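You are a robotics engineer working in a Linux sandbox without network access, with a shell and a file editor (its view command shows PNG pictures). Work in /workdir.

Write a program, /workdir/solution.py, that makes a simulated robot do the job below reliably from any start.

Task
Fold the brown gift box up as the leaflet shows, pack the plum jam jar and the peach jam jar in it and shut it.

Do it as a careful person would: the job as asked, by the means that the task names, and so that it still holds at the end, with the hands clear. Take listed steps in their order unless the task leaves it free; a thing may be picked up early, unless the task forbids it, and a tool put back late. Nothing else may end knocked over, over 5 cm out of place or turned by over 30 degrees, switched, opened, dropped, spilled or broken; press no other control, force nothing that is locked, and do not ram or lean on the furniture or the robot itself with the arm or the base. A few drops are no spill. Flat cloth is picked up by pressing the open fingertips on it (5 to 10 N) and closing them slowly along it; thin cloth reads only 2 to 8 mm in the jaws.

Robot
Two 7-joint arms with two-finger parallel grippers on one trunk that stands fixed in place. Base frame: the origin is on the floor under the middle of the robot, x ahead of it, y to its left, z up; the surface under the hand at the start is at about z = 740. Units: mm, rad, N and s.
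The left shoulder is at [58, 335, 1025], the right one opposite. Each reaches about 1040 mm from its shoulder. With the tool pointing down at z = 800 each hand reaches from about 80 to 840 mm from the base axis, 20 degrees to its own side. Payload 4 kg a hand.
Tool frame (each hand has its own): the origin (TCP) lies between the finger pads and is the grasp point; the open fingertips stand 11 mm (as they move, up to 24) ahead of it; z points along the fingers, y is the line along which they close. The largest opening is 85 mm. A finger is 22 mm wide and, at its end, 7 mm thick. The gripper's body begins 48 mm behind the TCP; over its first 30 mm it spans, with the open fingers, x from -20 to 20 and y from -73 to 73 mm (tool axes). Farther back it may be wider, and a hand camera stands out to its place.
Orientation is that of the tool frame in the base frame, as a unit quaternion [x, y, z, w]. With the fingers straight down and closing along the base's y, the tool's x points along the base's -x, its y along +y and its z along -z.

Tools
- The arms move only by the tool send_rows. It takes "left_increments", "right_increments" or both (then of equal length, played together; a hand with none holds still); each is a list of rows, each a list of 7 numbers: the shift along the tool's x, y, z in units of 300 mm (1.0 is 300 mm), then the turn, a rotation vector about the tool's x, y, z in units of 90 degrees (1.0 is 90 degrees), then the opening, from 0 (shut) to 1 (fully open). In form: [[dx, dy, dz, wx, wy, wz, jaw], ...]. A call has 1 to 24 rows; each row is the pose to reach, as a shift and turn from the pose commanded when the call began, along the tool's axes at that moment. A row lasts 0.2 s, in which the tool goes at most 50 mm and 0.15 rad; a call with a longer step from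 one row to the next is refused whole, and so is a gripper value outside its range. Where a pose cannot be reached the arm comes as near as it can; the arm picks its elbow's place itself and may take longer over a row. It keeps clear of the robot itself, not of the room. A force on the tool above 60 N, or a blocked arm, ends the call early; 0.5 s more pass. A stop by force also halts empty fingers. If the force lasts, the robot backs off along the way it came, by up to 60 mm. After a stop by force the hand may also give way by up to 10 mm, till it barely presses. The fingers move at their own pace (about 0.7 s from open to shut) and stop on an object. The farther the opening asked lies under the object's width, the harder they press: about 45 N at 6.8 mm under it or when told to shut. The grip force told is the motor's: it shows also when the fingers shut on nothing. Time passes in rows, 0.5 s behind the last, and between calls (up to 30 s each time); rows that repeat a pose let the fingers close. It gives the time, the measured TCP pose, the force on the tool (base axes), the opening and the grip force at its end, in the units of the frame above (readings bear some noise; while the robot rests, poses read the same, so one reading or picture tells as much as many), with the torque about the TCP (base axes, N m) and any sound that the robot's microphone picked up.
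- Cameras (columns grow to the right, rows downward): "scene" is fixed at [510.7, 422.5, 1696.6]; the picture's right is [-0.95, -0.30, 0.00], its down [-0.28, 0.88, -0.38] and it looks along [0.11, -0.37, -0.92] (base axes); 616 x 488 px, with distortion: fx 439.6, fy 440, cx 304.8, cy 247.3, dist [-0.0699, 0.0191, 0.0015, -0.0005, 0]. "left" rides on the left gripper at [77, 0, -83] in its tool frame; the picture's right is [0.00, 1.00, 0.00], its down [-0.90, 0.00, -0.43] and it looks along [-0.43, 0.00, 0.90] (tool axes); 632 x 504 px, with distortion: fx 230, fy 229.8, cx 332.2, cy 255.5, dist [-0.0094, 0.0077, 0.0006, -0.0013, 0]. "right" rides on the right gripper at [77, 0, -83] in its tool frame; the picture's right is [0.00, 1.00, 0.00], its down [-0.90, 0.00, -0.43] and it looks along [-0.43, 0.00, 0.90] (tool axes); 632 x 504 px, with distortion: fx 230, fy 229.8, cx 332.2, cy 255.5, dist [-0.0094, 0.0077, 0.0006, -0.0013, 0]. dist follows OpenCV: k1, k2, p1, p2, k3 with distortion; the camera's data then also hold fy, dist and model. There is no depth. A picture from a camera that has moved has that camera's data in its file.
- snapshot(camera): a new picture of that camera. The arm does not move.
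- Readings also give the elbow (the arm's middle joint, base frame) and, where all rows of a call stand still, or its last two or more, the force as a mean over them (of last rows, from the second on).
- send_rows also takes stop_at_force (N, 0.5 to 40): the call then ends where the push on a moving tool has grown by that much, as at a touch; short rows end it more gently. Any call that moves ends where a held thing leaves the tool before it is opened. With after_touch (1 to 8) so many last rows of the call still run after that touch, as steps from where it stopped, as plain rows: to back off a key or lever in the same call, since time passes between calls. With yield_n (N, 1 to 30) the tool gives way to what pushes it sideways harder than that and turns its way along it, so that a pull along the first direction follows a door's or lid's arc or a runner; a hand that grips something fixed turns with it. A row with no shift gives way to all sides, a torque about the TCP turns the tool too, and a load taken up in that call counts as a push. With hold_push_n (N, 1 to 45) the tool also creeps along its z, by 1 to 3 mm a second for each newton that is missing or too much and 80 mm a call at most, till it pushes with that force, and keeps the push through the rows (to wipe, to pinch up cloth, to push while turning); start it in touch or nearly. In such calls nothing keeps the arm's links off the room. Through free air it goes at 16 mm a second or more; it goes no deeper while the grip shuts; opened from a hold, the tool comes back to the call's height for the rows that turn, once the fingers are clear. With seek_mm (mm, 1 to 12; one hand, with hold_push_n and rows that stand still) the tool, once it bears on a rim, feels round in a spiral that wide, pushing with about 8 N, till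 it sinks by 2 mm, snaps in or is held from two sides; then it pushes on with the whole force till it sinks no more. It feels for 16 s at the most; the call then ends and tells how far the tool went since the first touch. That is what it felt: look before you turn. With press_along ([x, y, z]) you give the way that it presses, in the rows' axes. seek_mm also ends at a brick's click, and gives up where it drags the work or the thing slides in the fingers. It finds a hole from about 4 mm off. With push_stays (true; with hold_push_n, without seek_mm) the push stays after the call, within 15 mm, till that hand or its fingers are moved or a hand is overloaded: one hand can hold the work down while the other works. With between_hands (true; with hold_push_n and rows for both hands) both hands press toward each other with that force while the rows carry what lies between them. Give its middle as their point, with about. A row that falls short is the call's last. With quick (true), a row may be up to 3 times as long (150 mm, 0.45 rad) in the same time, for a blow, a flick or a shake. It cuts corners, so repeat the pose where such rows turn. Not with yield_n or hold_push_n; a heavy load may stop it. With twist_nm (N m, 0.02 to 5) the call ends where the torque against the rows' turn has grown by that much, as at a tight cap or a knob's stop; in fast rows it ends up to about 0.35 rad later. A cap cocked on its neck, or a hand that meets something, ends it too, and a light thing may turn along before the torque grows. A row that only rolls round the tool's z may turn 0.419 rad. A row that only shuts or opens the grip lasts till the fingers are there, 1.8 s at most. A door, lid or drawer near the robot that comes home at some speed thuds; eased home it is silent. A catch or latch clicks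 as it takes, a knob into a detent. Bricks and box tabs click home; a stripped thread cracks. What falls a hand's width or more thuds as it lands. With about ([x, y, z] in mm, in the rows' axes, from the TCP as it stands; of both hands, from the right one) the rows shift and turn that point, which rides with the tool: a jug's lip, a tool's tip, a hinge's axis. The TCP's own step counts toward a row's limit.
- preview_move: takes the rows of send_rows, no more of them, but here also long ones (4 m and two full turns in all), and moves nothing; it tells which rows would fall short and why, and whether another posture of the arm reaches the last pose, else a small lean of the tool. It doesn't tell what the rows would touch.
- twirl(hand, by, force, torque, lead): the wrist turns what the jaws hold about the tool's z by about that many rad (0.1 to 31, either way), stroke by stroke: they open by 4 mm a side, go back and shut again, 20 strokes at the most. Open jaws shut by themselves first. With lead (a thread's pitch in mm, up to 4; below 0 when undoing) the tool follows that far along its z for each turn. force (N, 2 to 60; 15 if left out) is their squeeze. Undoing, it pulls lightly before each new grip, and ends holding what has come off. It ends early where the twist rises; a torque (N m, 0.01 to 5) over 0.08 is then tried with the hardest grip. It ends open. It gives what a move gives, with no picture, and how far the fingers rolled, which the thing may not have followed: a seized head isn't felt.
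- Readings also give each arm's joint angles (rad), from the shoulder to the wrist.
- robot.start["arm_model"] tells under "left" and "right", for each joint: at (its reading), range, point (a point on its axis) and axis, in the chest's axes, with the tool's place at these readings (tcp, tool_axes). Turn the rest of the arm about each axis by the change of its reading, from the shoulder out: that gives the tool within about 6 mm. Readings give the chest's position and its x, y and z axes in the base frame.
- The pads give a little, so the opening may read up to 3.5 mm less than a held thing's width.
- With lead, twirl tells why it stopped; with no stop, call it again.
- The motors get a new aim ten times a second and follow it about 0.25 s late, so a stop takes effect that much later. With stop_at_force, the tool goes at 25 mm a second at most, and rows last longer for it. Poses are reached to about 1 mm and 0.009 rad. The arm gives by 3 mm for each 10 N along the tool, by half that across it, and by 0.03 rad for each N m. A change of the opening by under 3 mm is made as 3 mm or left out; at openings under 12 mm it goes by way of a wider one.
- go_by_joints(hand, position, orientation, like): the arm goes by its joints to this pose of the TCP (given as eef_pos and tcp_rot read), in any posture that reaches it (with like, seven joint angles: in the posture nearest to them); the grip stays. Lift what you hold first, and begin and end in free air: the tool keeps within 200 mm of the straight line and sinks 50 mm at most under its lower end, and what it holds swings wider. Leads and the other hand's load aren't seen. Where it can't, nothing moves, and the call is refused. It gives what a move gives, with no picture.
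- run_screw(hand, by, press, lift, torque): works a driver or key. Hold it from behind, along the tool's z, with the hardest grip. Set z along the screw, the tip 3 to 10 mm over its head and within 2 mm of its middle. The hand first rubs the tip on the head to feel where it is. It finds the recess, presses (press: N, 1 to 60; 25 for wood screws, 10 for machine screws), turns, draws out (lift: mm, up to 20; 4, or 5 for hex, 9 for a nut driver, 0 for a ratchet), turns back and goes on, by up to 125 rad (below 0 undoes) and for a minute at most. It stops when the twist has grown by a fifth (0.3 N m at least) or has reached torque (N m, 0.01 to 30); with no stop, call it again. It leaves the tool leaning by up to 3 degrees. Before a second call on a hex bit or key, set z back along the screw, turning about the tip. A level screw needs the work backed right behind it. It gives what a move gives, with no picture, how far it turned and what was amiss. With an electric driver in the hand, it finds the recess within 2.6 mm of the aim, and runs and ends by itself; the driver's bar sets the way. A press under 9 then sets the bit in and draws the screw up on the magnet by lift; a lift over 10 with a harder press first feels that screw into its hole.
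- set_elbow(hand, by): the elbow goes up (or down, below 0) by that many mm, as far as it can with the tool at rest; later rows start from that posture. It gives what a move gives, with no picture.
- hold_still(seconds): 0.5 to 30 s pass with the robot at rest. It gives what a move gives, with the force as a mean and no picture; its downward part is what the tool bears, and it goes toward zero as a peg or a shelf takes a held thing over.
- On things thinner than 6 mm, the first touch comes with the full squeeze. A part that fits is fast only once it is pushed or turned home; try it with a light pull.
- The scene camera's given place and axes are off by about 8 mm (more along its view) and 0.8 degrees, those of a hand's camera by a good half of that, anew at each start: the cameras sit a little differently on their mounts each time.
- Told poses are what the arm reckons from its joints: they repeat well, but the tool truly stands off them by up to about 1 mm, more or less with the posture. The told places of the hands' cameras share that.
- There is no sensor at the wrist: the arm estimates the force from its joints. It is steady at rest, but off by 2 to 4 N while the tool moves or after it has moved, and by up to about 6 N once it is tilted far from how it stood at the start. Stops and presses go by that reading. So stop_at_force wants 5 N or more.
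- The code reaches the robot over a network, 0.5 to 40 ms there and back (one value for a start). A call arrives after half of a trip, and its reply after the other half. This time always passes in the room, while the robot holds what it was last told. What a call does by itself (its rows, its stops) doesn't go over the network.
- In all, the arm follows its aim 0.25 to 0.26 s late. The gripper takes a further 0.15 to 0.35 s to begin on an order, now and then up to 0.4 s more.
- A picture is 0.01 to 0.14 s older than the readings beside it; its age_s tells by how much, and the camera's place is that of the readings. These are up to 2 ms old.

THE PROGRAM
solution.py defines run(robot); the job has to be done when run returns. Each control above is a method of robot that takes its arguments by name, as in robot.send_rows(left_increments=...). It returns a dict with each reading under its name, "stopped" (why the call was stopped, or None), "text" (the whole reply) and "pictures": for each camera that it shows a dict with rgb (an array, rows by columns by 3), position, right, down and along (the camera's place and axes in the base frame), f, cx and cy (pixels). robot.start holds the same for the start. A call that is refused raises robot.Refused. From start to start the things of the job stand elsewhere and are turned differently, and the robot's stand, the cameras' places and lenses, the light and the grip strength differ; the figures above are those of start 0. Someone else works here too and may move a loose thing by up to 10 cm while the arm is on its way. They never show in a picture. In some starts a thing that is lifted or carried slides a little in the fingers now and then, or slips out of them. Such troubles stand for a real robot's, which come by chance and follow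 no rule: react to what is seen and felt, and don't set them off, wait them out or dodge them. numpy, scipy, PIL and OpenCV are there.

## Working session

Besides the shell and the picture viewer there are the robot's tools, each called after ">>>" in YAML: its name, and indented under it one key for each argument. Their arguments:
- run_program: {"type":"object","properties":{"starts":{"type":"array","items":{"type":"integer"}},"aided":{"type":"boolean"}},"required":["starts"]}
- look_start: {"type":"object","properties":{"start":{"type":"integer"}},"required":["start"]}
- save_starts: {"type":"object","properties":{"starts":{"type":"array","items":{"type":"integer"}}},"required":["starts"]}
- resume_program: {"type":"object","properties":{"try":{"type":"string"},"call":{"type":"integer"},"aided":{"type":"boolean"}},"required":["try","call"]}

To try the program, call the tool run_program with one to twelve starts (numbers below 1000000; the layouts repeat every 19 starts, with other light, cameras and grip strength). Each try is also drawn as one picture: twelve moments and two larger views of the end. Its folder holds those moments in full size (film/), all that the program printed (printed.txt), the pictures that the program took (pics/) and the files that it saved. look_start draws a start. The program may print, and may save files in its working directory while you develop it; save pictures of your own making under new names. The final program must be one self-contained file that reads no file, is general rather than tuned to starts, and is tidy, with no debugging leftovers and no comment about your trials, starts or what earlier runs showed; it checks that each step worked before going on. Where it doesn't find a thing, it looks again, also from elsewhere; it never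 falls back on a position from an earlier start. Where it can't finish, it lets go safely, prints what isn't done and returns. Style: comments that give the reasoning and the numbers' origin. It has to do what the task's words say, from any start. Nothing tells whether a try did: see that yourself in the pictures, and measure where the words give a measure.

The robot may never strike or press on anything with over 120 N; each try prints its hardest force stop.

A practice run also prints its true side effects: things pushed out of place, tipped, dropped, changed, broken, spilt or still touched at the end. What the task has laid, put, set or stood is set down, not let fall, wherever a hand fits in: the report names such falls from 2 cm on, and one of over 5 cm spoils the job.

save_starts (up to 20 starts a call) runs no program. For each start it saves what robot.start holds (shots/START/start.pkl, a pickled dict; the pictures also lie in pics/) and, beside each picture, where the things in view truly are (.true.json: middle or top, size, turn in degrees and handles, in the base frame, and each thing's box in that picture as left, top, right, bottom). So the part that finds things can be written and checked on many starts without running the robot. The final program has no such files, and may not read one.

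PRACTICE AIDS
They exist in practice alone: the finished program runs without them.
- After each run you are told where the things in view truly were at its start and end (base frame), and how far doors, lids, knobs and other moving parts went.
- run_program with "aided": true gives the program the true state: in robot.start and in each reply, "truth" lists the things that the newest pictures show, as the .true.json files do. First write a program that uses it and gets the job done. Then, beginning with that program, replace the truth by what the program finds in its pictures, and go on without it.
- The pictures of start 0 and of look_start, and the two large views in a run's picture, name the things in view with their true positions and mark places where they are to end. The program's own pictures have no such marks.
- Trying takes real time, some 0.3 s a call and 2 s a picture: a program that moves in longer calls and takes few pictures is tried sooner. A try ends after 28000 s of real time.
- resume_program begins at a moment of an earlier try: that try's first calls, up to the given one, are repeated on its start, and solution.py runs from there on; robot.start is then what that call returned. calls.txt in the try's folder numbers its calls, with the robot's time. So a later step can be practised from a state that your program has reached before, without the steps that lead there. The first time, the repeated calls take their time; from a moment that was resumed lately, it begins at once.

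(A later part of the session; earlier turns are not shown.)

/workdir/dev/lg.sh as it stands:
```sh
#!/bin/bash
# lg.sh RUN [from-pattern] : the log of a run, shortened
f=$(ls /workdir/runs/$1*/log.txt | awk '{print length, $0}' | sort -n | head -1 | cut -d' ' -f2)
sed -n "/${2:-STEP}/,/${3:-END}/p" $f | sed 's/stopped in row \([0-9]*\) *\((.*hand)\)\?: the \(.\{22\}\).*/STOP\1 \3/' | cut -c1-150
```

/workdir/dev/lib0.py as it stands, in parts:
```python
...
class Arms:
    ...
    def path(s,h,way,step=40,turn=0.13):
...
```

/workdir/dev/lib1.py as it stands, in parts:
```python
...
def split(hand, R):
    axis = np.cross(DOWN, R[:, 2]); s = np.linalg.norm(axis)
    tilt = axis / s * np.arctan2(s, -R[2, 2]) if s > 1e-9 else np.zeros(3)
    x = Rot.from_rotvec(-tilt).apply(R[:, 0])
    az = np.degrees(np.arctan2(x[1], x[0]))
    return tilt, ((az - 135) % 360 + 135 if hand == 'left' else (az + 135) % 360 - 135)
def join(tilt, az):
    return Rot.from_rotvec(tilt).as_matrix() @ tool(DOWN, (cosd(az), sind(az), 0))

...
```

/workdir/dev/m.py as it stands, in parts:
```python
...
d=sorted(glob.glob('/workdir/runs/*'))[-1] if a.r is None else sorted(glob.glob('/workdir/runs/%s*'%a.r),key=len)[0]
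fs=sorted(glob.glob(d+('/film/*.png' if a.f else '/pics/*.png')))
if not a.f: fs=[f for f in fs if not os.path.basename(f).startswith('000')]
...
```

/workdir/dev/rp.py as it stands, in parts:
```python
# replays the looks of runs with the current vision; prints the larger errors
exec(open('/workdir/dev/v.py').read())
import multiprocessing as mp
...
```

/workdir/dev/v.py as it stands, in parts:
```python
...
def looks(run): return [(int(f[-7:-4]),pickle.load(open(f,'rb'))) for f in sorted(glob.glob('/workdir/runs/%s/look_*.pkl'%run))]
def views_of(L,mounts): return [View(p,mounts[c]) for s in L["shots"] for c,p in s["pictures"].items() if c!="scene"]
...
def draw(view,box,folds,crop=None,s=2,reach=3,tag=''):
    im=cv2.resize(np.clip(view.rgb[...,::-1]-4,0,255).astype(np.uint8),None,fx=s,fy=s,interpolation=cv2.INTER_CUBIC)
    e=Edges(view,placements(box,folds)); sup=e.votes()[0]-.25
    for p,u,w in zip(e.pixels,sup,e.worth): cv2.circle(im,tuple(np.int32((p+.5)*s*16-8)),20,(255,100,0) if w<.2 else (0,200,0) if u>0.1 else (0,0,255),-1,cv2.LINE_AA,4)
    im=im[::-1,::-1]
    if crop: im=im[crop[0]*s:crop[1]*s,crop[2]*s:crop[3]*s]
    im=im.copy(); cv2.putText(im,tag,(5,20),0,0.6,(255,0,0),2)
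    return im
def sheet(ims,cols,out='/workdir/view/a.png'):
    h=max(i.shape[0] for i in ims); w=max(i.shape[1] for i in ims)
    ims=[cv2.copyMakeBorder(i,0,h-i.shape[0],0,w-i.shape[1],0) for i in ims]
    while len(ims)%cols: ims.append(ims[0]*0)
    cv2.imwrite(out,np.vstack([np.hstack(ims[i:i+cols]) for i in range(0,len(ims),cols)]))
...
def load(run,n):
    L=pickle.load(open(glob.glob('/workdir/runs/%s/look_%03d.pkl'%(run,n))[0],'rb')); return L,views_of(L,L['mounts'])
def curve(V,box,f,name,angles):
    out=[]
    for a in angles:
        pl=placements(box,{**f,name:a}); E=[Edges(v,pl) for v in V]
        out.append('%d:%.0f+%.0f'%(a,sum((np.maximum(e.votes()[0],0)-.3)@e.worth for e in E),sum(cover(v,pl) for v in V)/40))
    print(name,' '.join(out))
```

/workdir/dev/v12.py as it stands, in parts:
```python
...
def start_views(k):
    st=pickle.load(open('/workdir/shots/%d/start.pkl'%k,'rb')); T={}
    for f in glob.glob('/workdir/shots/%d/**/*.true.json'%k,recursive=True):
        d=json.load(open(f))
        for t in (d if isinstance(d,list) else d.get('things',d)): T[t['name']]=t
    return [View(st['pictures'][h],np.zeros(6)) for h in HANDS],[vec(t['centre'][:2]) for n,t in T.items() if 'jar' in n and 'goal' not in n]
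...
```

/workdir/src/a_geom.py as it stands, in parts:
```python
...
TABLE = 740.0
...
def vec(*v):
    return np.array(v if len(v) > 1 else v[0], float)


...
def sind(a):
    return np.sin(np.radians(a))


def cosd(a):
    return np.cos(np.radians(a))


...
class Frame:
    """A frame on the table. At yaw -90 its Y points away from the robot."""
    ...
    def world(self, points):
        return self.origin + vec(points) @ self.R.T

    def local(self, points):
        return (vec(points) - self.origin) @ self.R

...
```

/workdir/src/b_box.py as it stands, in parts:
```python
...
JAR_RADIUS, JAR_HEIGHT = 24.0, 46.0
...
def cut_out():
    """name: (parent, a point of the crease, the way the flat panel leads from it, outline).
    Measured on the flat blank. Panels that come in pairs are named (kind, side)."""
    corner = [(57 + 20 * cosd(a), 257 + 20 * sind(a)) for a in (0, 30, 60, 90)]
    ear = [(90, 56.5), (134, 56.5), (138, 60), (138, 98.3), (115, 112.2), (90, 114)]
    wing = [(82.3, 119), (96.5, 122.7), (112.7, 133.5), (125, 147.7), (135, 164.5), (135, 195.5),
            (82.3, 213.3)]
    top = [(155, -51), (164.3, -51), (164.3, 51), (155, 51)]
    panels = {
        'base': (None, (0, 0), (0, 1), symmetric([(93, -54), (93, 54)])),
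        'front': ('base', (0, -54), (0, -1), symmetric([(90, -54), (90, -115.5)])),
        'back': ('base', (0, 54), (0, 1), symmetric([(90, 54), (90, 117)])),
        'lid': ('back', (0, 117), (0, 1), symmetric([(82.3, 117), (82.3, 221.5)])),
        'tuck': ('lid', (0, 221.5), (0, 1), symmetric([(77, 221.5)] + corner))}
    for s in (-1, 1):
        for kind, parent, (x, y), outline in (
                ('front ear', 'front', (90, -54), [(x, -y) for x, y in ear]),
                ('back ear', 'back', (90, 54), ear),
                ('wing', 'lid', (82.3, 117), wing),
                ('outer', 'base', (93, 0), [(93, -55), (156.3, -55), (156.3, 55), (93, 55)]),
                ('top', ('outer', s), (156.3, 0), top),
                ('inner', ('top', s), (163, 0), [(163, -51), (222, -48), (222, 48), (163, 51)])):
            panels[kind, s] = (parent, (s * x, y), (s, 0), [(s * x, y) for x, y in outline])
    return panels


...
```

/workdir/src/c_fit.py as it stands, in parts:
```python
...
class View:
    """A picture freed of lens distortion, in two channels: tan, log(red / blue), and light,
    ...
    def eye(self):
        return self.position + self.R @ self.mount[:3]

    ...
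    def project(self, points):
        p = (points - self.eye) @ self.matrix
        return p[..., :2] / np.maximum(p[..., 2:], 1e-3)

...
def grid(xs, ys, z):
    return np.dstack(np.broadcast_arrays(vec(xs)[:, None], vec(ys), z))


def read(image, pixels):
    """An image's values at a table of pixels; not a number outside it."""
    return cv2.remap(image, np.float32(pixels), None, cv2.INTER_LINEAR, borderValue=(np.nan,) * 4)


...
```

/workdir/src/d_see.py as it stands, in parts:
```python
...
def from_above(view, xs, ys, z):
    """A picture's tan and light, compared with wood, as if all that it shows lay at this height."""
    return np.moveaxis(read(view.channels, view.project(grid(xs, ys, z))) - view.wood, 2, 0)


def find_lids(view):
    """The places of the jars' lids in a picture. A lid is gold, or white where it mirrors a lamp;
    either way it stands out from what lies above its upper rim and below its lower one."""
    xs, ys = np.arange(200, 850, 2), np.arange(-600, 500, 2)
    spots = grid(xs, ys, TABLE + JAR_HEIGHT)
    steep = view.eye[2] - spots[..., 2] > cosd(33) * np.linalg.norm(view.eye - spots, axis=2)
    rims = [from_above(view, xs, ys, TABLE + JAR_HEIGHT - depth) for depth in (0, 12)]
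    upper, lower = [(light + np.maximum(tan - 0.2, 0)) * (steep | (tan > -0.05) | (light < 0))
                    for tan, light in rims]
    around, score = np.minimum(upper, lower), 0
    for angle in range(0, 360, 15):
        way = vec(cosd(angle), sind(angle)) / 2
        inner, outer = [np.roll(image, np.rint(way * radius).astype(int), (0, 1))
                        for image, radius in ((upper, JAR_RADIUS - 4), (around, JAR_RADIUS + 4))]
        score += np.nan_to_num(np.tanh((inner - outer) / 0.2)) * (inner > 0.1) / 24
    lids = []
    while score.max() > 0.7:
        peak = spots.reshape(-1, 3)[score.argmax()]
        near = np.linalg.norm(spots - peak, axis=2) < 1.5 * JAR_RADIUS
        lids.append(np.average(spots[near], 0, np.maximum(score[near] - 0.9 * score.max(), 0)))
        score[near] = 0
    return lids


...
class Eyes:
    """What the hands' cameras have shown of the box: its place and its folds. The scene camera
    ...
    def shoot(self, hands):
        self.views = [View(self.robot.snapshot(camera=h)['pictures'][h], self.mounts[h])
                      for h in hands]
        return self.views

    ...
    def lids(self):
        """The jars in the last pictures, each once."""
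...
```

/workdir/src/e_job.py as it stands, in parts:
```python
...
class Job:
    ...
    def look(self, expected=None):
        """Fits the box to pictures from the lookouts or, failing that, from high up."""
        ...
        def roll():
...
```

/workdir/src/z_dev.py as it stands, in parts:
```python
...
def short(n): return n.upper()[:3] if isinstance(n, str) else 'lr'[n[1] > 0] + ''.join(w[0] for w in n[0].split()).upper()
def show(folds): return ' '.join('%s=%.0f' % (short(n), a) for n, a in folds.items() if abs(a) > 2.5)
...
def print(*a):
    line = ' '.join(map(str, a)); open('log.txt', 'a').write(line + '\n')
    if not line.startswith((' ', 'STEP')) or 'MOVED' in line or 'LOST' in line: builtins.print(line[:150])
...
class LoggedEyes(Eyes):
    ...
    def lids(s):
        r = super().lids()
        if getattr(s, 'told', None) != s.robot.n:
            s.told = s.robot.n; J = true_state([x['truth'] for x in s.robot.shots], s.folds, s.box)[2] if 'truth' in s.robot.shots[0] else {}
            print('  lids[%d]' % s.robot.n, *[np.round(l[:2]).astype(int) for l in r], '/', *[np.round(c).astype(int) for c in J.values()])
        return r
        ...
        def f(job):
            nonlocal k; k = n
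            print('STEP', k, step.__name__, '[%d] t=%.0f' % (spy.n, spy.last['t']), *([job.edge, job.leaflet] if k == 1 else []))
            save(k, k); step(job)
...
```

```bash
cd /workdir && cat > /tmp/s.py <<'E'
exec(open('/workdir/dev/v.py').read())
ims=[]
for run,n in (('054_start51',148),('054_start51',162),('054_start54',141),('054_start54',154),('054_start52',176),('054_start52',193)):
    L,V=load(run,n); print(run,n,len(V),show(L['seen']))
    for v in V[-1:] if '52' not in run else (V[:1] if n==176 else V[1:]):
        im=np.clip(v.rgb[::-1,::-1,::-1]-4,0,255).astype(np.uint8)[130:420,150:480]; im=cv2.resize(im,None,fx=1.7,fy=1.7,interpolation=cv2.INTER_CUBIC); cv2.putText(im,'%s %d'%(run,n),(5,20),0,0.6,(255,0,0),2); ims.append(im)
sheet(ims,3)
for r in ('054_start51','054_start53','054_start54','054_start55','054_start56','054_start48','053_start39'):
    for n,L in looks(r):
        if L['tag']=='look' and isinstance(L['extra'],dict) and (('front ear',1) in L['extra'] or ('back ear',1) in L['extra']) and 125<n<165: print(r,n,'true',show({k:a for k,a in L['seen'].items() if k in ('front','back') or k[1]==1}))
E
python3 /tmp/s.py
```

```text
054_start51 148 1 lT=82 lI=98 lO=90 lFE=90 lBE=90 FRO=89 BAC=89 rO=4
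054_start51 162 1 lT=82 lI=98 lO=90 lFE=90 lBE=90 FRO=91 BAC=89 rT=113 rFE=96
054_start54 141 1 lT=82 lI=98 lO=90 lFE=90 lBE=90 FRO=89 BAC=89 rO=4
054_start54 154 1 lT=84 lI=97 lO=90 lFE=90 lBE=90 FRO=91 BAC=89 rI=30 rT=90
054_start52 176 2 rT=81 lT=82 rO=90 rFE=90 rI=98 lO=90 lFE=90 lI=98 rBE=90 lBE=90 BAC=89 FRO=89
054_start52 193 2 rT=81 lT=82 rO=90 rFE=90 lO=90 rI=98 lFE=90 lI=98 rBE=90 lBE=90 BAC=89 FRO=89
054_start51 138 true FRO=89 BAC=89 rO=4
054_start51 148 true FRO=89 BAC=89 rO=4
054_start53 138 true FRO=88 BAC=88 rO=4
054_start53 148 true FRO=88 BAC=88 rO=4
054_start54 134 true FRO=89 BAC=89 rO=4
054_start54 141 true FRO=89 BAC=89 rO=4
054_start54 164 true FRO=91 BAC=89 rI=26 rT=71
054_start55 138 true FRO=89 BAC=89 rO=4
054_start55 148 true FRO=89 BAC=89 rO=4
054_start56 144 true FRO=88 BAC=89 rO=5
054_start56 154 true FRO=88 BAC=89 rO=5
054_start48 131 true FRO=88 BAC=88 rO=4
054_start48 141 true FRO=88 BAC=88 rO=4
054_start48 148 true FRO=88 BAC=88 rO=4
053_start39 138 true FRO=89 BAC=88 rO=4
053_start39 145 true FRO=89 BAC=88 rO=4
```

View /workdir/view/a.png

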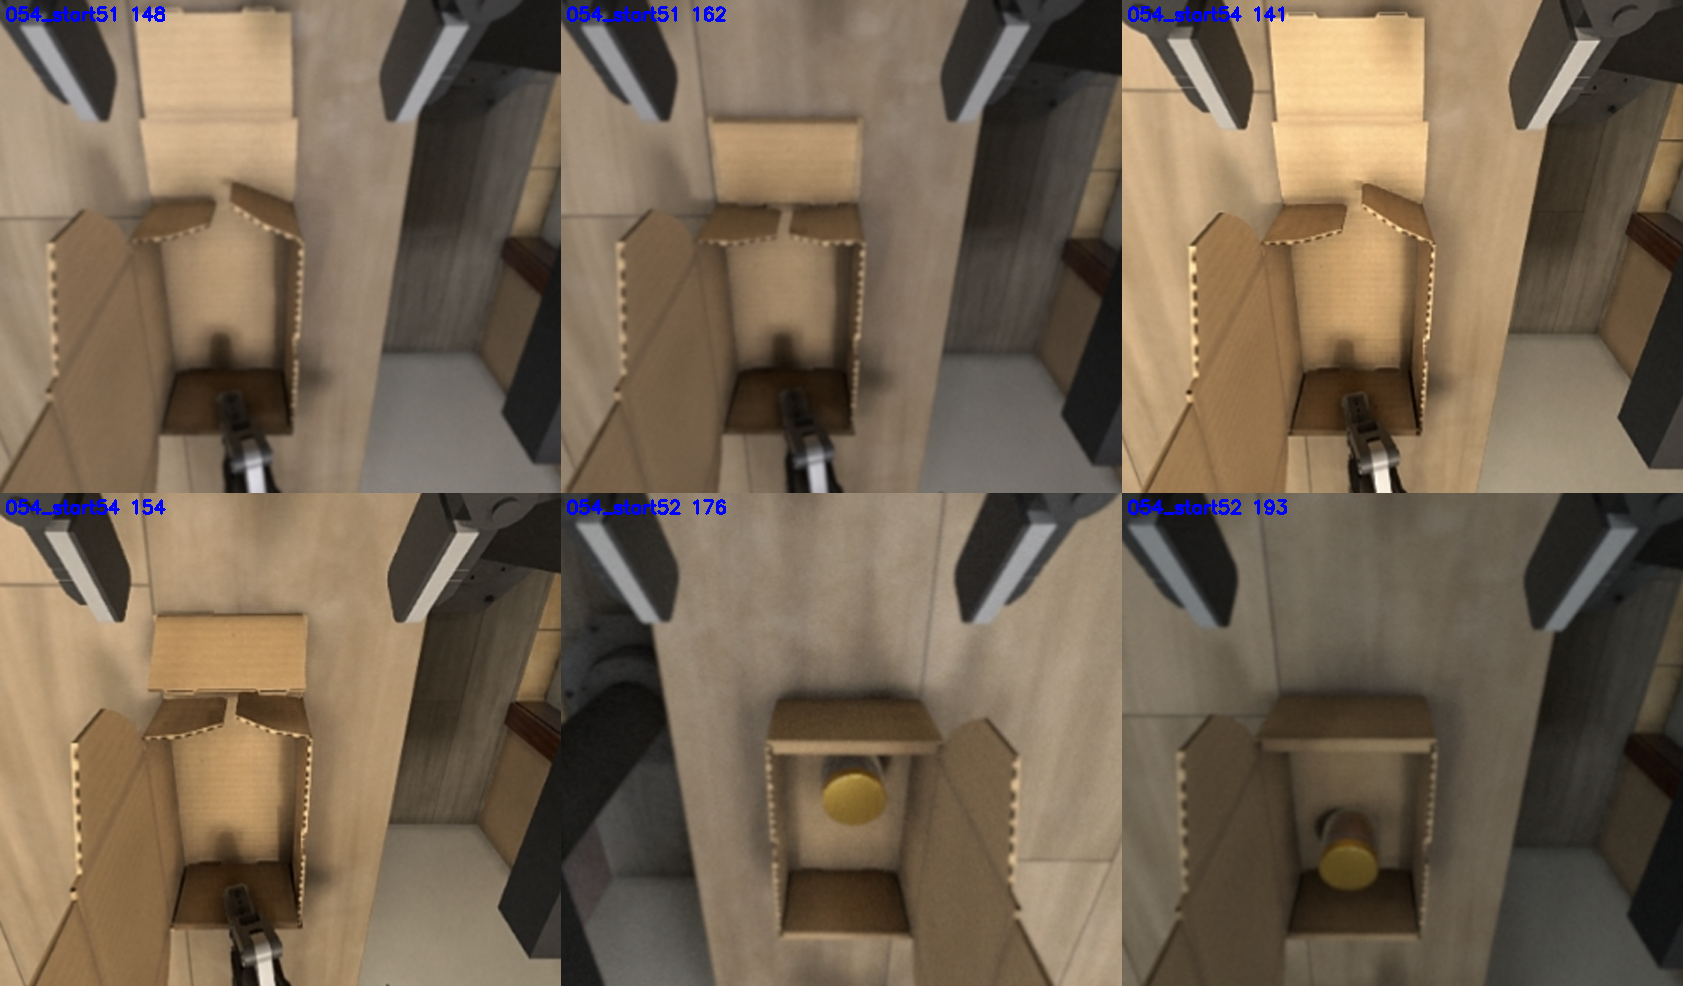

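```bash
cd /workdir && cat > /tmp/s.py <<'E'
exec(open('/workdir/dev/v.py').read())
ims=[]
for run,n in (('054_start51',138),('054_start54',134),('054_start56',144)):
    L,V=load(run,n); box=Frame(*L['fit'][0]); f=L['fit'][1]; print(run,n,L['extra'],show(L['prior'][1]),'|',show(f))
    for e in ('front ear','back ear'): curve(V,box,f,(e,1),range(57,100,3))
    ims+=[draw(V[-1],box,f,(190,310,190,350),3,tag='fit'),draw(V[-1],box,{**f,('front ear',1):72,('back ear',1):72},(190,310,190,350),3,tag='72')]
sheet(ims[::2]+ims[1::2],3)
E
python3 /tmp/s.py
```

```text
054_start51 138 {('front ear', 1): 83, ('back ear', 1): 83} FRO=89 BAC=90 lFE=90 lBE=90 lO=90 lT=82 lI=98 rFE=86 rBE=79 | FRO=89 BAC=89 lFE=90 lBE=90 lO=90 lT=82 lI=98 rFE=85 rBE=75
('front ear', 1) 57:83+691 60:83+691 63:84+691 66:85+691 69:86+691 72:87+691 75:88+691 78:90+691 81:91+691 84:92+691 87:93+691 90:92+691 93:90+691 96:88+691 99:86+691
('back ear', 1) 57:84+691 60:85+691 63:86+691 66:87+691 69:89+691 72:91+691 75:92+691 78:92+691 81:91+691 84:89+691 87:87+691 90:86+691 93:85+691 96:84+691 99:84+691
054_start54 134 {('front ear', 1): 83, ('back ear', 1): 83} FRO=88 BAC=90 lFE=90 lBE=90 lO=90 lT=82 lI=98 rFE=86 rBE=82 | FRO=88 BAC=90 lFE=90 lBE=90 lO=90 lT=82 lI=98 rFE=85 rBE=78
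('front ear', 1) 57:82+695 60:82+695 63:82+695 66:83+695 69:84+695 72:85+695 75:86+695 78:88+695 81:89+695 84:90+695 87:90+695 90:90+695 93:87+695 96:85+695 99:83+695
('back ear', 1) 57:83+695 60:83+695 63:84+695 66:84+695 69:85+695 72:87+695 75:89+695 78:90+695 81:90+695 84:89+695 87:87+695 90:86+695 93:84+695 96:83+695 99:83+695
054_start56 144 {('front ear', 1): 83, ('back ear', 1): 83} FRO=88 BAC=89 lFE=90 lBE=90 lO=90 lT=82 lI=98 rFE=86 rBE=85 | FRO=89 BAC=89 lFE=90 lBE=90 lO=90 lT=82 lI=98 rFE=86 rBE=81
('front ear', 1) 57:79+735 60:79+735 63:80+735 66:81+735 69:81+735 72:82+735 75:83+735 78:84+735 81:86+735 84:87+735 87:88+735 90:87+735 93:85+735 96:83+735 99:81+735
('back ear', 1) 57:82+735 60:82+735 63:83+735 66:84+735 69:84+735 72:84+735 75:85+735 78:87+735 81:88+735 84:87+735 87:86+735 90:85+735 93:84+735 96:83+735 99:83+735
```

View /workdir/view/a.png

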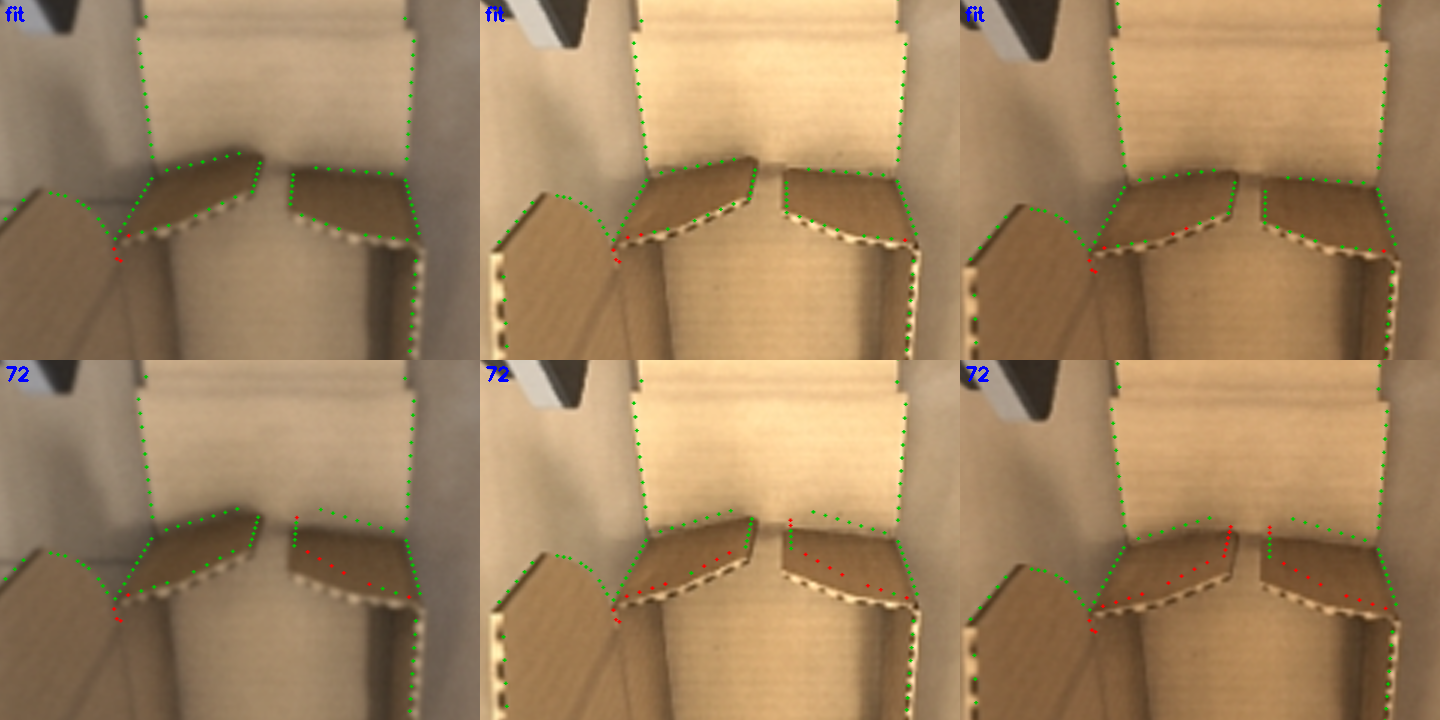

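```bash
cd /workdir && cat > /tmp/s.py <<'E'
exec(open('/workdir/dev/v.py').read())
import multiprocessing as mp
def one(run):
    out=[]
    for n,L in looks(run):
        if L['tag']=='look' and isinstance(L['extra'],dict) and len(L['extra'])==2 and any(k[0] in('front ear','back ear') for k in L['extra']) and any(k in('front','back') for k in L['extra']) and n<170:
            ear=[k for k in L['extra'] if k[0] in('front ear','back ear')][0]; other=({'front ear':'back ear','back ear':'front ear'}[ear[0]],ear[1])
            e=Eyes(None); e.mounts=L['mounts']; e.box=Frame(*L['prior'][0]); e.folds=dict(L['prior'][1]); e.locked=L['locked']
            def shoot(h): e.views=views_of(L,e.mounts); return e.views
            e.shoot=shoot; p=e.folds[other]; e.look(0,{**L['extra'],other:p},True)
            out.append('%s%.0f(%.0f>%.0f%s)'%(short(ear),e.folds[ear],p,e.folds[other],'/%.0f'%L['seen'][other] if other in L['seen'] else ''))
    return run[4:]+' '+' '.join(out)
with mp.Pool(2) as p:
    for r in p.imap(one,[os.path.basename(d) for d in sorted(glob.glob('runs/05[134]*')) if '051_start49' not in d]): print(r)
E
time python3 /tmp/s.py
```

```text
start38 rBE77(-0>-0/-1) rFE82(77>77) lBE88(-1>-1/-1) lFE91(88>88) rBE88(83>70) rFE89(88>88)
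start40 rBE77(-1>-1/-1) rFE87(77>77) lBE88(-0>-1/-1) lFE89(88>88) rBE87(87>87/85)
start43 rBE76(-1>-1/-1) rFE87(76>76) lBE90(0>-0/-1) lFE86(90>90) rBE89(87>71)
start46 rBE79(-0>0/-0) rFE89(79>79) lBE89(0>-0/-0) lFE89(89>89) rBE88(89>72)
start50 rBE79(-0>-0/-1) rFE88(79>78) lBE87(-0>-1/-1) lFE88(87>87) rBE90(89>72)
start39 rBE80(0>-0/-1) rFE84(80>80) lBE89(-1>-0/-1) lFE91(89>89) rBE92(86>85)
start41 rBE80(-0>-0/-1) rFE86(80>80) lBE89(-0>-1/-1) lFE88(89>89) rBE89(86>70)
start44 rBE78(-0>-0/-1) rFE88(78>78) lBE90(-1>-1/-1) lFE89(90>90) rBE87(87>72)
start45 rBE78(1>-0/-1) rFE82(78>78) lBE89(-0>-0/-1) lFE89(89>89) rBE91(82>67) rFE89(91>92)
start47 rBE78(-1>-1/-1) rFE87(78>77) lBE90(-0>-1/-1) lFE88(90>90) rBE88(87>88)
start49 rBE78(-1>-1/-1) rFE86(78>77) lBE86(-1>-1/-1) lFE89(86>85) rBE89(86>87)
start48 rBE79(-1>-0/-1) rFE84(79>78) lBE88(-0>-1/-1) lFE89(88>88) rBE89(85>69) rFE89(89>89)
start51 rBE76(0>0/-1) rFE85(76>75) lBE89(-0>-0/-1) lFE89(89>89) rBE87(85>70)
start52 rBE79(-0>-0/-1) rFE91(79>78) lBE89(1>-0/-1) lFE89(89>90) rBE88(92>92)
start53 rBE77(1>-0/-1) rFE84(77>76) lBE87(-0>-1/-1) lFE89(87>87) rBE90(85>70)
start54 rBE78(-0>-1/-1) rFE84(78>78) lBE89(-0>-1/-1) lFE88(89>89) rBE91(85>69) rFE91(90>91)
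start55 rBE78(0>-0/-1) rFE85(78>78) lBE88(-1>-1/-1) lFE92(88>88) rBE89(85>70) rFE90(89>89)
start56 rBE81(-0>-0/-1) rFE85(81>81) lBE91(-0>-1/-1) lFE87(91>91) rBE90(86>85)
start61 rBE78(0>-0/-1) rFE82(78>78) lBE89(-0>-1/-1) lFE89(89>88) rBE88(82>67)
real	2m0.877s
user	3m49.904s
sys	0m1.441s
```

```bash
cd /workdir && cat > /tmp/j.py <<'E'
exec(open('/workdir/dev/v.py').read())
# crops of packed jars seen from the lookouts, with colour figures
ims=[]
for d in sorted(glob.glob('runs/05[0134]*')):
    got=None
    for n,L in looks(os.path.basename(d)):
        if L['tag']=='look' and len(L['shots'])==2 and L.get('jars'):
            box=Frame(*L['fit'][0]); J=[c for c in L['jars'].values() if abs(box.local(c)[0])<80 and abs(box.local(c)[1])<50]
            if J and (got is None or len(J)>len(got[1])) and abs(L['fit'][1]['tuck'])<10: got=L,J
    if not got: continue
    L,J=got; V=views_of(L,L['mounts']); box=Frame(*L['fit'][0]); s=d[9:]
    for v in V:
        G=box.world(grid(np.arange(-100,100,1.),np.arange(-64,64,1.),49)); im=np.nan_to_num(read(v.rgb,v.project(G)))
        im=np.clip(im[...,::-1]-4,0,255).astype(np.uint8).copy(); cv2.putText(im,d[14:],(2,12),0,0.45,(255,0,0),1); ims.append(im)
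        c=read(v.rgb,v.project(J[0]+(0,0,23)+grid(np.arange(-12,12,2.),np.arange(-12,12,2.),0))).reshape(-1,3); c=np.median(c,0)
        w=np.median(read(v.rgb,v.project(box.world(grid(np.arange(-60,60,4.),np.arange(-140,-70,4.),0)))).reshape(-1,3),0)
        s+=' | tan %.2f light %.2f yel %.2f'%(np.log(c[0]/c[2])-v.wood[0],np.log(c.mean())-v.wood[1],np.log(c[1]**2/c[0]/c[2])-np.log(w[1]**2/w[0]/w[2]))
    print(s)
sheet(ims,12)
E
python3 /tmp/j.py
```

```text
start4 | tan 0.68 light -0.12 yel 0.50 | tan 0.72 light -0.37 yel 0.47
start38 | tan 0.73 light -0.23 yel 0.50 | tan 0.73 light -0.32 yel 0.49
start40 | tan 0.70 light -0.26 yel 0.48 | tan 0.73 light -0.36 yel 0.49
start43 | tan 0.68 light -0.10 yel 0.49 | tan 0.73 light -0.35 yel 0.48
start46 | tan 0.72 light -0.21 yel 0.49 | tan 0.72 light -0.32 yel 0.46
start50 | tan 0.69 light -0.14 yel 0.51 | tan 0.73 light -0.33 yel 0.50
start39 | tan 0.70 light -0.14 yel 0.51 | tan 0.74 light -0.24 yel 0.50
start41 | tan 0.73 light -0.20 yel 0.50 | tan 0.75 light -0.30 yel 0.50
start44 | tan 0.73 light -0.27 yel 0.49 | tan 0.74 light -0.34 yel 0.47
start45 | tan 0.70 light -0.32 yel 0.50 | tan 0.69 light -0.18 yel 0.51
start47 | tan 0.69 light -0.21 yel 0.47 | tan 0.71 light -0.35 yel 0.47
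start49 | tan 0.70 light -0.07 yel 0.51 | tan 0.76 light -0.36 yel 0.51
start48 | tan 0.67 light -0.20 yel 0.48 | tan 0.68 light -0.17 yel 0.49
start52 | tan 0.72 light -0.34 yel 0.49 | tan 0.76 light -0.43 yel 0.51
start56 | tan 0.71 light -0.08 yel 0.50 | tan 0.77 light -0.34 yel 0.50
start61 | tan 0.65 light 0.03 yel 0.47 | tan 0.72 light -0.41 yel 0.48
```

View /workdir/view/a.png

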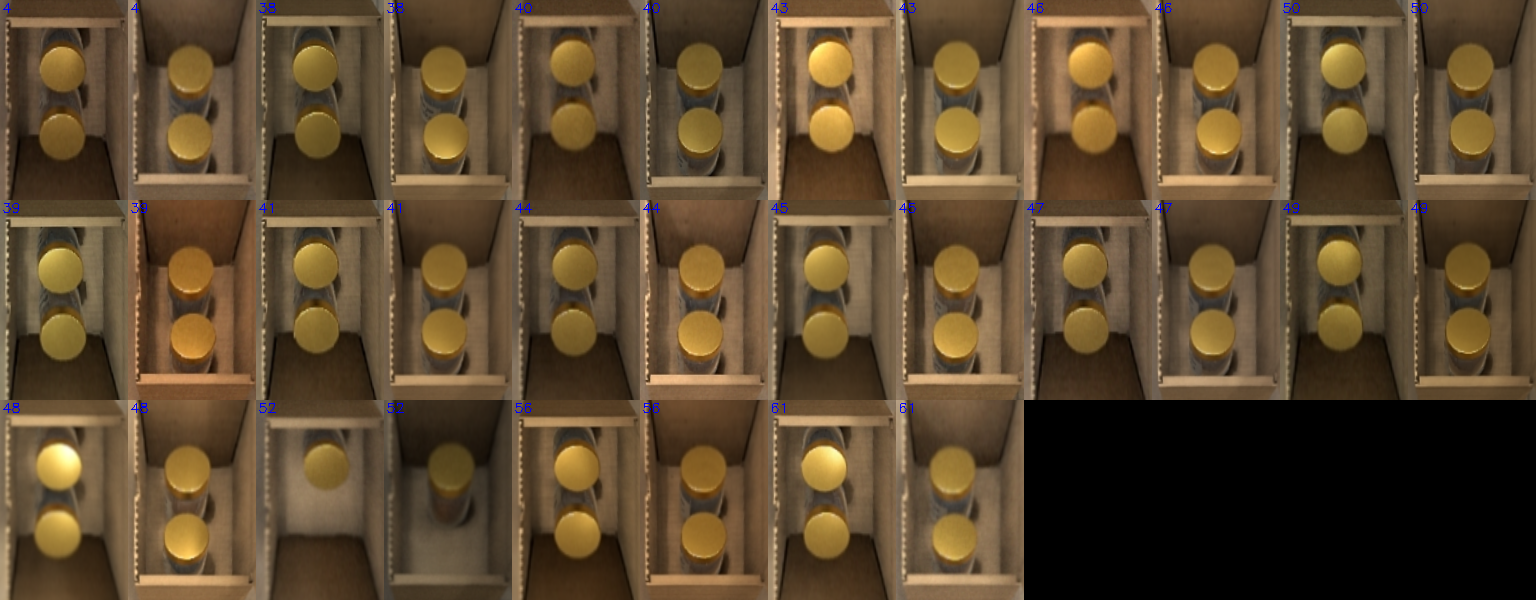

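```bash
cd /workdir && grep -c "left the tool" runs/054_start52/log.txt; grep -n "left the tool\|no jar\|slid\|slip\|heard" runs/054_start52/log.txt | cut -c1-140; grep -h "lids" runs/054_start52/log.txt | sed 's/.*\/ //' | uniq | tr '\n' ' ' | sed 's/\[497 260 766\]//g; s/  */ /g' | cut -c1-1500; cat > /tmp/l.py <<'E'
exec(open('/workdir/dev/v.py').read())
import multiprocessing as mp
def scores(view,k,t0,floor):
    xs, ys = np.arange(200, 850, 2), np.arange(-600, 500, 2)
    spots = grid(xs, ys, TABLE + JAR_HEIGHT)
    steep = view.eye[2] - spots[..., 2] > cosd(33) * np.linalg.norm(view.eye - spots, axis=2)
    rims = [from_above(view, xs, ys, TABLE + JAR_HEIGHT - depth) for depth in (0, 12)]
    upper, lower = [(light + k*np.maximum(tan - t0, 0)) * (steep | (tan > -0.05) | (light < 0)) for tan, light in rims]
    around, score = np.minimum(upper, lower), 0
    for angle in range(0, 360, 15):
        way = vec(cosd(angle), sind(angle)) / 2
        inner, outer = [np.roll(image, np.rint(way * radius).astype(int), (0, 1)) for image, radius in ((upper, JAR_RADIUS - 4), (around, JAR_RADIUS + 4))]
        score += np.nan_to_num(np.tanh((inner - outer) / 0.2)) * (inner > floor) / 24
    return spots,score
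VAR=[(1,.2,.1),(2,.3,.1),(2.5,.35,.1),(3,.4,.1),(2,.3,0)]
def one(d):
    res=[]; Ls=looks(os.path.basename(d)); J0=None; mounts=Ls[-1][1]['mounts']
    items=[]
    for n,L in Ls:
        if L['tag']=='look' and len(L['shots'])==2 and L.get('jars') and ('outer',1) in L['locked'] and abs(L['fit'][1]['tuck'])<10 and n<260:
            box=Frame(*L['fit'][0]); items.append(('in',n,views_of(L,mounts),[c for c in L['jars'].values() if abs(box.local(c)[0])<80 and abs(box.local(c)[1])<50],list(L['jars'].values())))
    for kind,n,V,J,A in items:
        for var in VAR:
            S=[scores(v,*var) for v in V]; hit=[]; err=[]; false=0
            for c in J:
                b=[]
                for spots,s in S:
                    m=np.linalg.norm(spots[...,:2]-c[:2],axis=2)<12; b.append(s[m].max()); err.append(np.linalg.norm(spots[m][s[m].argmax()][:2]-c[:2]))
                hit.append((min(b),max(b)))
            for spots,s in S:
                m=np.all([np.linalg.norm(spots[...,:2]-c[:2],axis=2)>36 for c in A],0); false=max(false,s[m].max())
            res.append((var,d[9:],n,hit,false,max(err,default=0)))
    return res
with mp.Pool(2) as p: R=sum(p.map(one,[d for d in sorted(glob.glob('runs/05[0134]*')) if glob.glob(d+'/look_1[6-9]*')]),[])
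for var in VAR:
    r=[x for x in R if x[0]==var]; H=np.array([h for x in r for h in x[3]])
    print(var,len(H),'worst view',np.sort(H[:,0])[:5],'best view',np.sort(H[:,1])[:5],'false',np.sort([x[4] for x in r])[-4:],'err %.1f'%max(x[5] for x in r))
E
python3 /tmp/l.py
```

```text
1
22:   NOTE[126] heard: click, click
27:   NOTE[149] stopped in row 24 (right hand): the held thing left the tool; the commanded pose is now the measured one
28:   NOTE[152] heard: click, click
49:pack the jars: the fingers found no jar
[ 518 -163 763] [ 597 -106 763] [ 518 -163 763] [ 519 -165 763] [ 442 -133 763] [ 441 -135 763] [ 440 -138 763] [ 440 -139 763] [ 441 -141 763] [ 442 -142 763] [ 439 -143 763] [ 438 -146 763] [498 260 766] [ 437 -149 763] [498 260 766] [ 435 -150 763] [498 260 766] [ 434 -152 763] [498 260 766] [ 432 -154 763] [498 260 766] [ 431 -156 763] [498 260 766] [ 429 -158 763] [498 260 766] [ 430 -161 763] [498 260 766] [ 427 -164 763] [498 260 766] [ 425 -166 763] [498 260 766] [ 425 -167 763] [498 260 766] [ 426 -169 763] [498 261 766] [ 426 -172 763] [498 261 766] [ 424 -173 763] [498 261 766] [ 421 -176 763] [498 261 766] [ 420 -177 763] [498 261 766] [ 419 -178 763] [498 261 766] [ 418 -180 763] [498 261 766] [ 419 -180 763] [498 261 766] [ 418 -182 763] [498 261 766] [ 416 -184 763] [498 261 766] [ 414 -186 763] [498 261 766] [ 412 -188 763] [498 261 766] [ 409 -189 763] [498 261 766] [ 408 -191 763] [498 261 766] [ 406 -194 763] [498 261 766] 
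(1, 0.2, 0.1) 52 worst view [0.37 0.37 0.42 0.45 0.46] best view [0.52 0.52 0.52 0.52 0.54] false [0.6  0.6  0.62 0.64] err 8.1
(2, 0.3, 0.1) 52 worst view [0.91 0.92 0.99 1.   1.  ] best view [1. 1. 1. 1. 1.] false [0.6  0.6  0.62 0.64] err 5.8
(2.5, 0.35, 0.1) 52 worst view [0.91 0.92 0.99 0.99 1.  ] best view [1. 1. 1. 1. 1.] false [0.6  0.6  0.62 0.64] err 7.6
(3, 0.4, 0.1) 52 worst view [0.87 0.87 0.95 0.96 0.96] best view [1. 1. 1. 1. 1.] false [0.6  0.6  0.62 0.64] err 7.6
(2, 0.3, 0) 52 worst view [0.95 0.96 1.   1.   1.  ] best view [1. 1. 1. 1. 1.] false [0.68 0.68 0.71 0.71] err 6.7
```

```bash
cd /workdir && python3 - <<'E'
def edit(p,pairs):
    s=open(p).read()
    for a,b in pairs:
        assert s.count(a)==1,(p,a,s.count(a))
        s=s.replace(a,b)
    open(p,'w').write(s)
edit('src/d_see.py',[('''    upper, lower = [(light + np.maximum(tan - 0.2, 0)) * (steep | (tan > -0.05) | (light < 0))
''','''    # Gold has a tan of 0.7 in any light, upright card 0.3. Only lids seen steeply turn white.
    upper, lower = [(light + 2 * np.maximum(tan - 0.3, 0)) * (steep | (tan > -0.05) | (light < 0))
'''),("while score.max() > 0.7:","while score.max() > 0.75:")])
E
ls runs/054_start52/pics | sed -n '60,75p' | tr '\n' ' '; cat > /tmp/l2.py <<'E'
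src=open('/tmp/l.py').read(); exec(src[:src.index('VAR=')])
import json,re
def pic(f):
    p=json.load(open(f[:-4]+'.json')); p['rgb']=cv2.imread(f)[...,::-1]; return p
def one(d):
    out=[]
    if 'shots' in d:
        s=pickle.load(open(d+'/start.pkl','rb')); T={t['name']:vec(t['centre']) for f in glob.glob(d+'/pics/*.true.json') for t in (lambda j:j if isinstance(j,list) else j['things'])(json.load(open(f))) if 'jar' in t['name'] and 'goal' not in t['name']}
        items=[(d,View(s['pictures']['right'],np.zeros(6)),list(T.values()))]
    else:
        Ls=looks(os.path.basename(d)); m=Ls[-1][1]['mounts']['right']; items=[]
        L=open(d+'/log.txt').read().splitlines(); tr={int(re.search(r'\[(\d+)\]',l).group(1)):[vec([float(x) for x in t.split()]) for t in re.findall(r'\[([^\]]*)\]',l.split('/')[1])] for l in L if l.startswith('  lids')}
        fs=sorted(glob.glob(d+'/pics/*right.png')); P=[(f,json.load(open(f[:-4]+'.json'))) for f in fs]
        calls=[int(l.split()[0]) for l in open(d+'/calls.txt') if 'snapshot' in l]; allf=sorted(f for f in glob.glob(d+'/pics/*.png') if '/000_' not in f)
        for n,f in zip(calls,allf):
            if n in tr and n not in dict(Ls) and n<240 and 'right' in f: items.append((d[9:]+' %d'%n,View(pic(f),m),tr[n]))
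    for tag,v,J in items:
        spots,s=scores(v,2,.3,.1); found=find_lids(v)
        for c in J:
            if c[1]>100: continue
            m_=np.linalg.norm(spots[...,:2]-c[:2],axis=2)<14; e=min([np.linalg.norm((l-c)[:2]) for l in found],default=99)
            out.append(('hit',tag,round(s[m_].max(),2),round(e,1)))
        m_=np.all([np.linalg.norm(spots[...,:2]-c[:2],axis=2)>36 for c in J],0)&~((np.abs(spots[...,1]-225)<90)&(np.abs(spots[...,0]-510)<70)); out.append(('false',tag,round(s[m_].max(),2),spots[m_][s[m_].argmax()][:2]))
    return out
with mp.Pool(2) as p: R=sum(p.map(one,[d for d in sorted(glob.glob('runs/05[0134]*')) if glob.glob(d+'/look_1[6-9]*')]),[])
H=[r for r in R if r[0]=='hit']; print(len(H),[r[1:] for r in sorted(H,key=lambda r:r[2])[:10]]); print([r[1:] for r in sorted(H,key=lambda r:-r[3])[:10]]); print([r[1:] for r in sorted([r for r in R if r[0]=='false'],key=lambda r:-r[2])[:6]])
E
python3 /tmp/l2.py | sed 's/np.float[0-9]*//g'
```

```text
113_right.png 122_right.json 122_right.png 129_left.json 129_left.png 137_left.json 137_left.png 146_left.json 146_left.png 159_left.json 159_left.png 167_right.json 167_right.png 175_right.json 175_right.png 188_right.json multiprocessing.pool.RemoteTraceback: 
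"""
Traceback (most recent call last):
  File "/tmp/l2.py", line 12, in one
    L=open(d+'/log.txt').read().splitlines(); tr={int(re.search(r'\[(\d+)\]',l).group(1)):[vec([float(x) for x in t.split()]) for t in re.findall(r'\[([^\]]*)\]',l.split('/')[1])] for l in L if l.startswith('  lids')}
      ~~~~^^^^^^^^^^^^^^
FileNotFoundError: [Errno 2] No such file or directory: 'runs/050_start4/log.txt'
"""

The above exception was the direct cause of the following exception:

Traceback (most recent call last):
  File "/tmp/l2.py", line 25, in <module>
    with mp.Pool(2) as p: R=sum(p.map(one,[d for d in sorted(glob.glob('runs/05[0134]*')) if glob.glob(d+'/look_1[6-9]*')]),[])
                                ~~~~~^^^^^^^^^^^^^^^^^^^^^^^^^^^^^^^^^^^^^^^^^^^^^^^^^^^^^^^^^^^^^^^^^^^^^^^^^^^^^^^^^^^^^^
FileNotFoundError: [Errno 2] No such file or directory: 'runs/050_start4/log.txt'
```

```bash
cd /workdir && grep -v snapshot runs/054_start56/calls.txt | wc -l; grep -c snapshot runs/054_start56/calls.txt; ls runs/054_start56/pics/*.png | wc -l; ls runs/054_start56/pics/*.png | tail -22 | xargs -n1 basename | tr '\n' ' '; grep snapshot runs/054_start56/calls.txt | tail -22 | cut -d' ' -f1 | tr '\n' ' '; sed -i "s/runs\/05\[0134\]/runs\/05[134]/" /tmp/l2.py;  python3 /tmp/l2.py | sed 's/np.float[0-9]*//g'
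```

```text
194
61
64
217_left.png 223_left.png 224_right.png 226_right.png 228_right.png 234_left.png 239_left.png 240_right.png 242_left.png 246_left.png 254_left.png 262_left.png 264_left.png 265_right.png 269_right.png 274_right.png 281_right.png 285_left.png 286_right.png 289_right.png 297_left.png 298_right.png 180 185 186 188 190 195 200 201 203 207 214 221 223 224 228 232 239 242 243 246 254 255 100 [('start45 181', (0.0), (147.8)), ('start48 168', (0.37), (128.6)), ('start49 176', (0.45), (118.0)), ('start61 213', (0.54), 99), ('start61 196', (0.6), (84.1)), ('start61 211', (0.62), 99), ('start44 181', (0.75), (1.1)), ('start46 174', (0.76), (10.8)), ('start61 215', (0.76), (2.9)), ('start43 172', (0.77), (4.9))]
[('start45 181', (0.0), (147.8)), ('start48 168', (0.37), (128.6)), ('start49 176', (0.45), (118.0)), ('start61 211', (0.62), 99), ('start61 213', (0.54), 99), ('start61 196', (0.6), (84.1)), ('start48 183', (0.98), (12.9)), ('start46 174', (0.76), (10.8)), ('start40 175', (0.95), (8.4)), ('start50 170', (0.96), (8.3))]
[('start61 198', (0.56), array([612., 144.])), ('start41 168', (0.54), array([734.,  54.])), ('start38 196', (0.53), array([ 760., -324.])), ('start52 209', (0.53), array([572.,  42.])), ('start52 226', (0.53), array([572.,  40.])), ('start45 181', (0.51), array([ 762., -236.]))]
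```

```bash
cd /workdir && bash dev/lg.sh 054_start61 "STEP 7" "STEP 8" | grep lids; cat > /tmp/l3.py <<'E'
src=open('/tmp/l2.py').read(); exec(src[:src.index('def one')])
ims=[]
for run,n in (('053_start45',181),('054_start48',168),('053_start49',176),('054_start61',196),('054_start61',211),('054_start61',213),('054_start61',215),('053_start44',181),('051_start46',174),('051_start43',172)):
    d='runs/'+run; calls=[int(l.split()[0]) for l in open(d+'/calls.txt') if 'snapshot' in l]; allf=sorted(f for f in glob.glob(d+'/pics/*.png') if '/000_' not in f)
    v=View(pic(allf[calls.index(n)]),looks(run)[-1][1]['mounts']['right']); l=[l for l in open(d+'/log.txt') if l.startswith('  lids[%d]'%n)][0]
    J=[vec([float(x) for x in t.split()]) for t in re.findall(r'\[([^\]]*)\]',l.split('/')[1])]; J=[c for c in J if c[1]<100]; c=np.mean(J,0)
    im=np.nan_to_num(read(v.rgb,v.project(grid(c[0]+np.arange(130,-130,-1.),c[1]+np.arange(130,-130,-1.),786)))); im=np.clip(im[...,::-1]-4,0,255).astype(np.uint8).copy()
    for j in J: cv2.circle(im,(int(130-j[1]+c[1]),int(130-j[0]+c[0])),30,(0,0,255),1)
    cv2.putText(im,'%s %d'%(run[9:],n),(2,14),0,0.5,(255,0,0),1); ims.append(im)
sheet(ims,5)
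E
python3 /tmp/l3.py
```

```text
  lids[191] / [473 -42 763] [550 -80 763]
  lids[196] [474 -44] / [473 -42 763] [550 -80 763]
  lids[198] [477 -42] [552 -79] / [473 -42 763] [550 -80 763]
  lids[209] [487 255] / [487 256 766] [550 -80 763]
  lids[211] / [487 256 766] [550 -80 763]
  lids[213] / [487 256 766] [550 -80 763]
  lids[215] [552 -82] / [487 256 766] [550 -80 763]
  lids[217] [552 -80] / [487 256 766] [550 -80 763]
  lids[228] [487 255] [490 189] / [487 256 766] [489 188 766]
```

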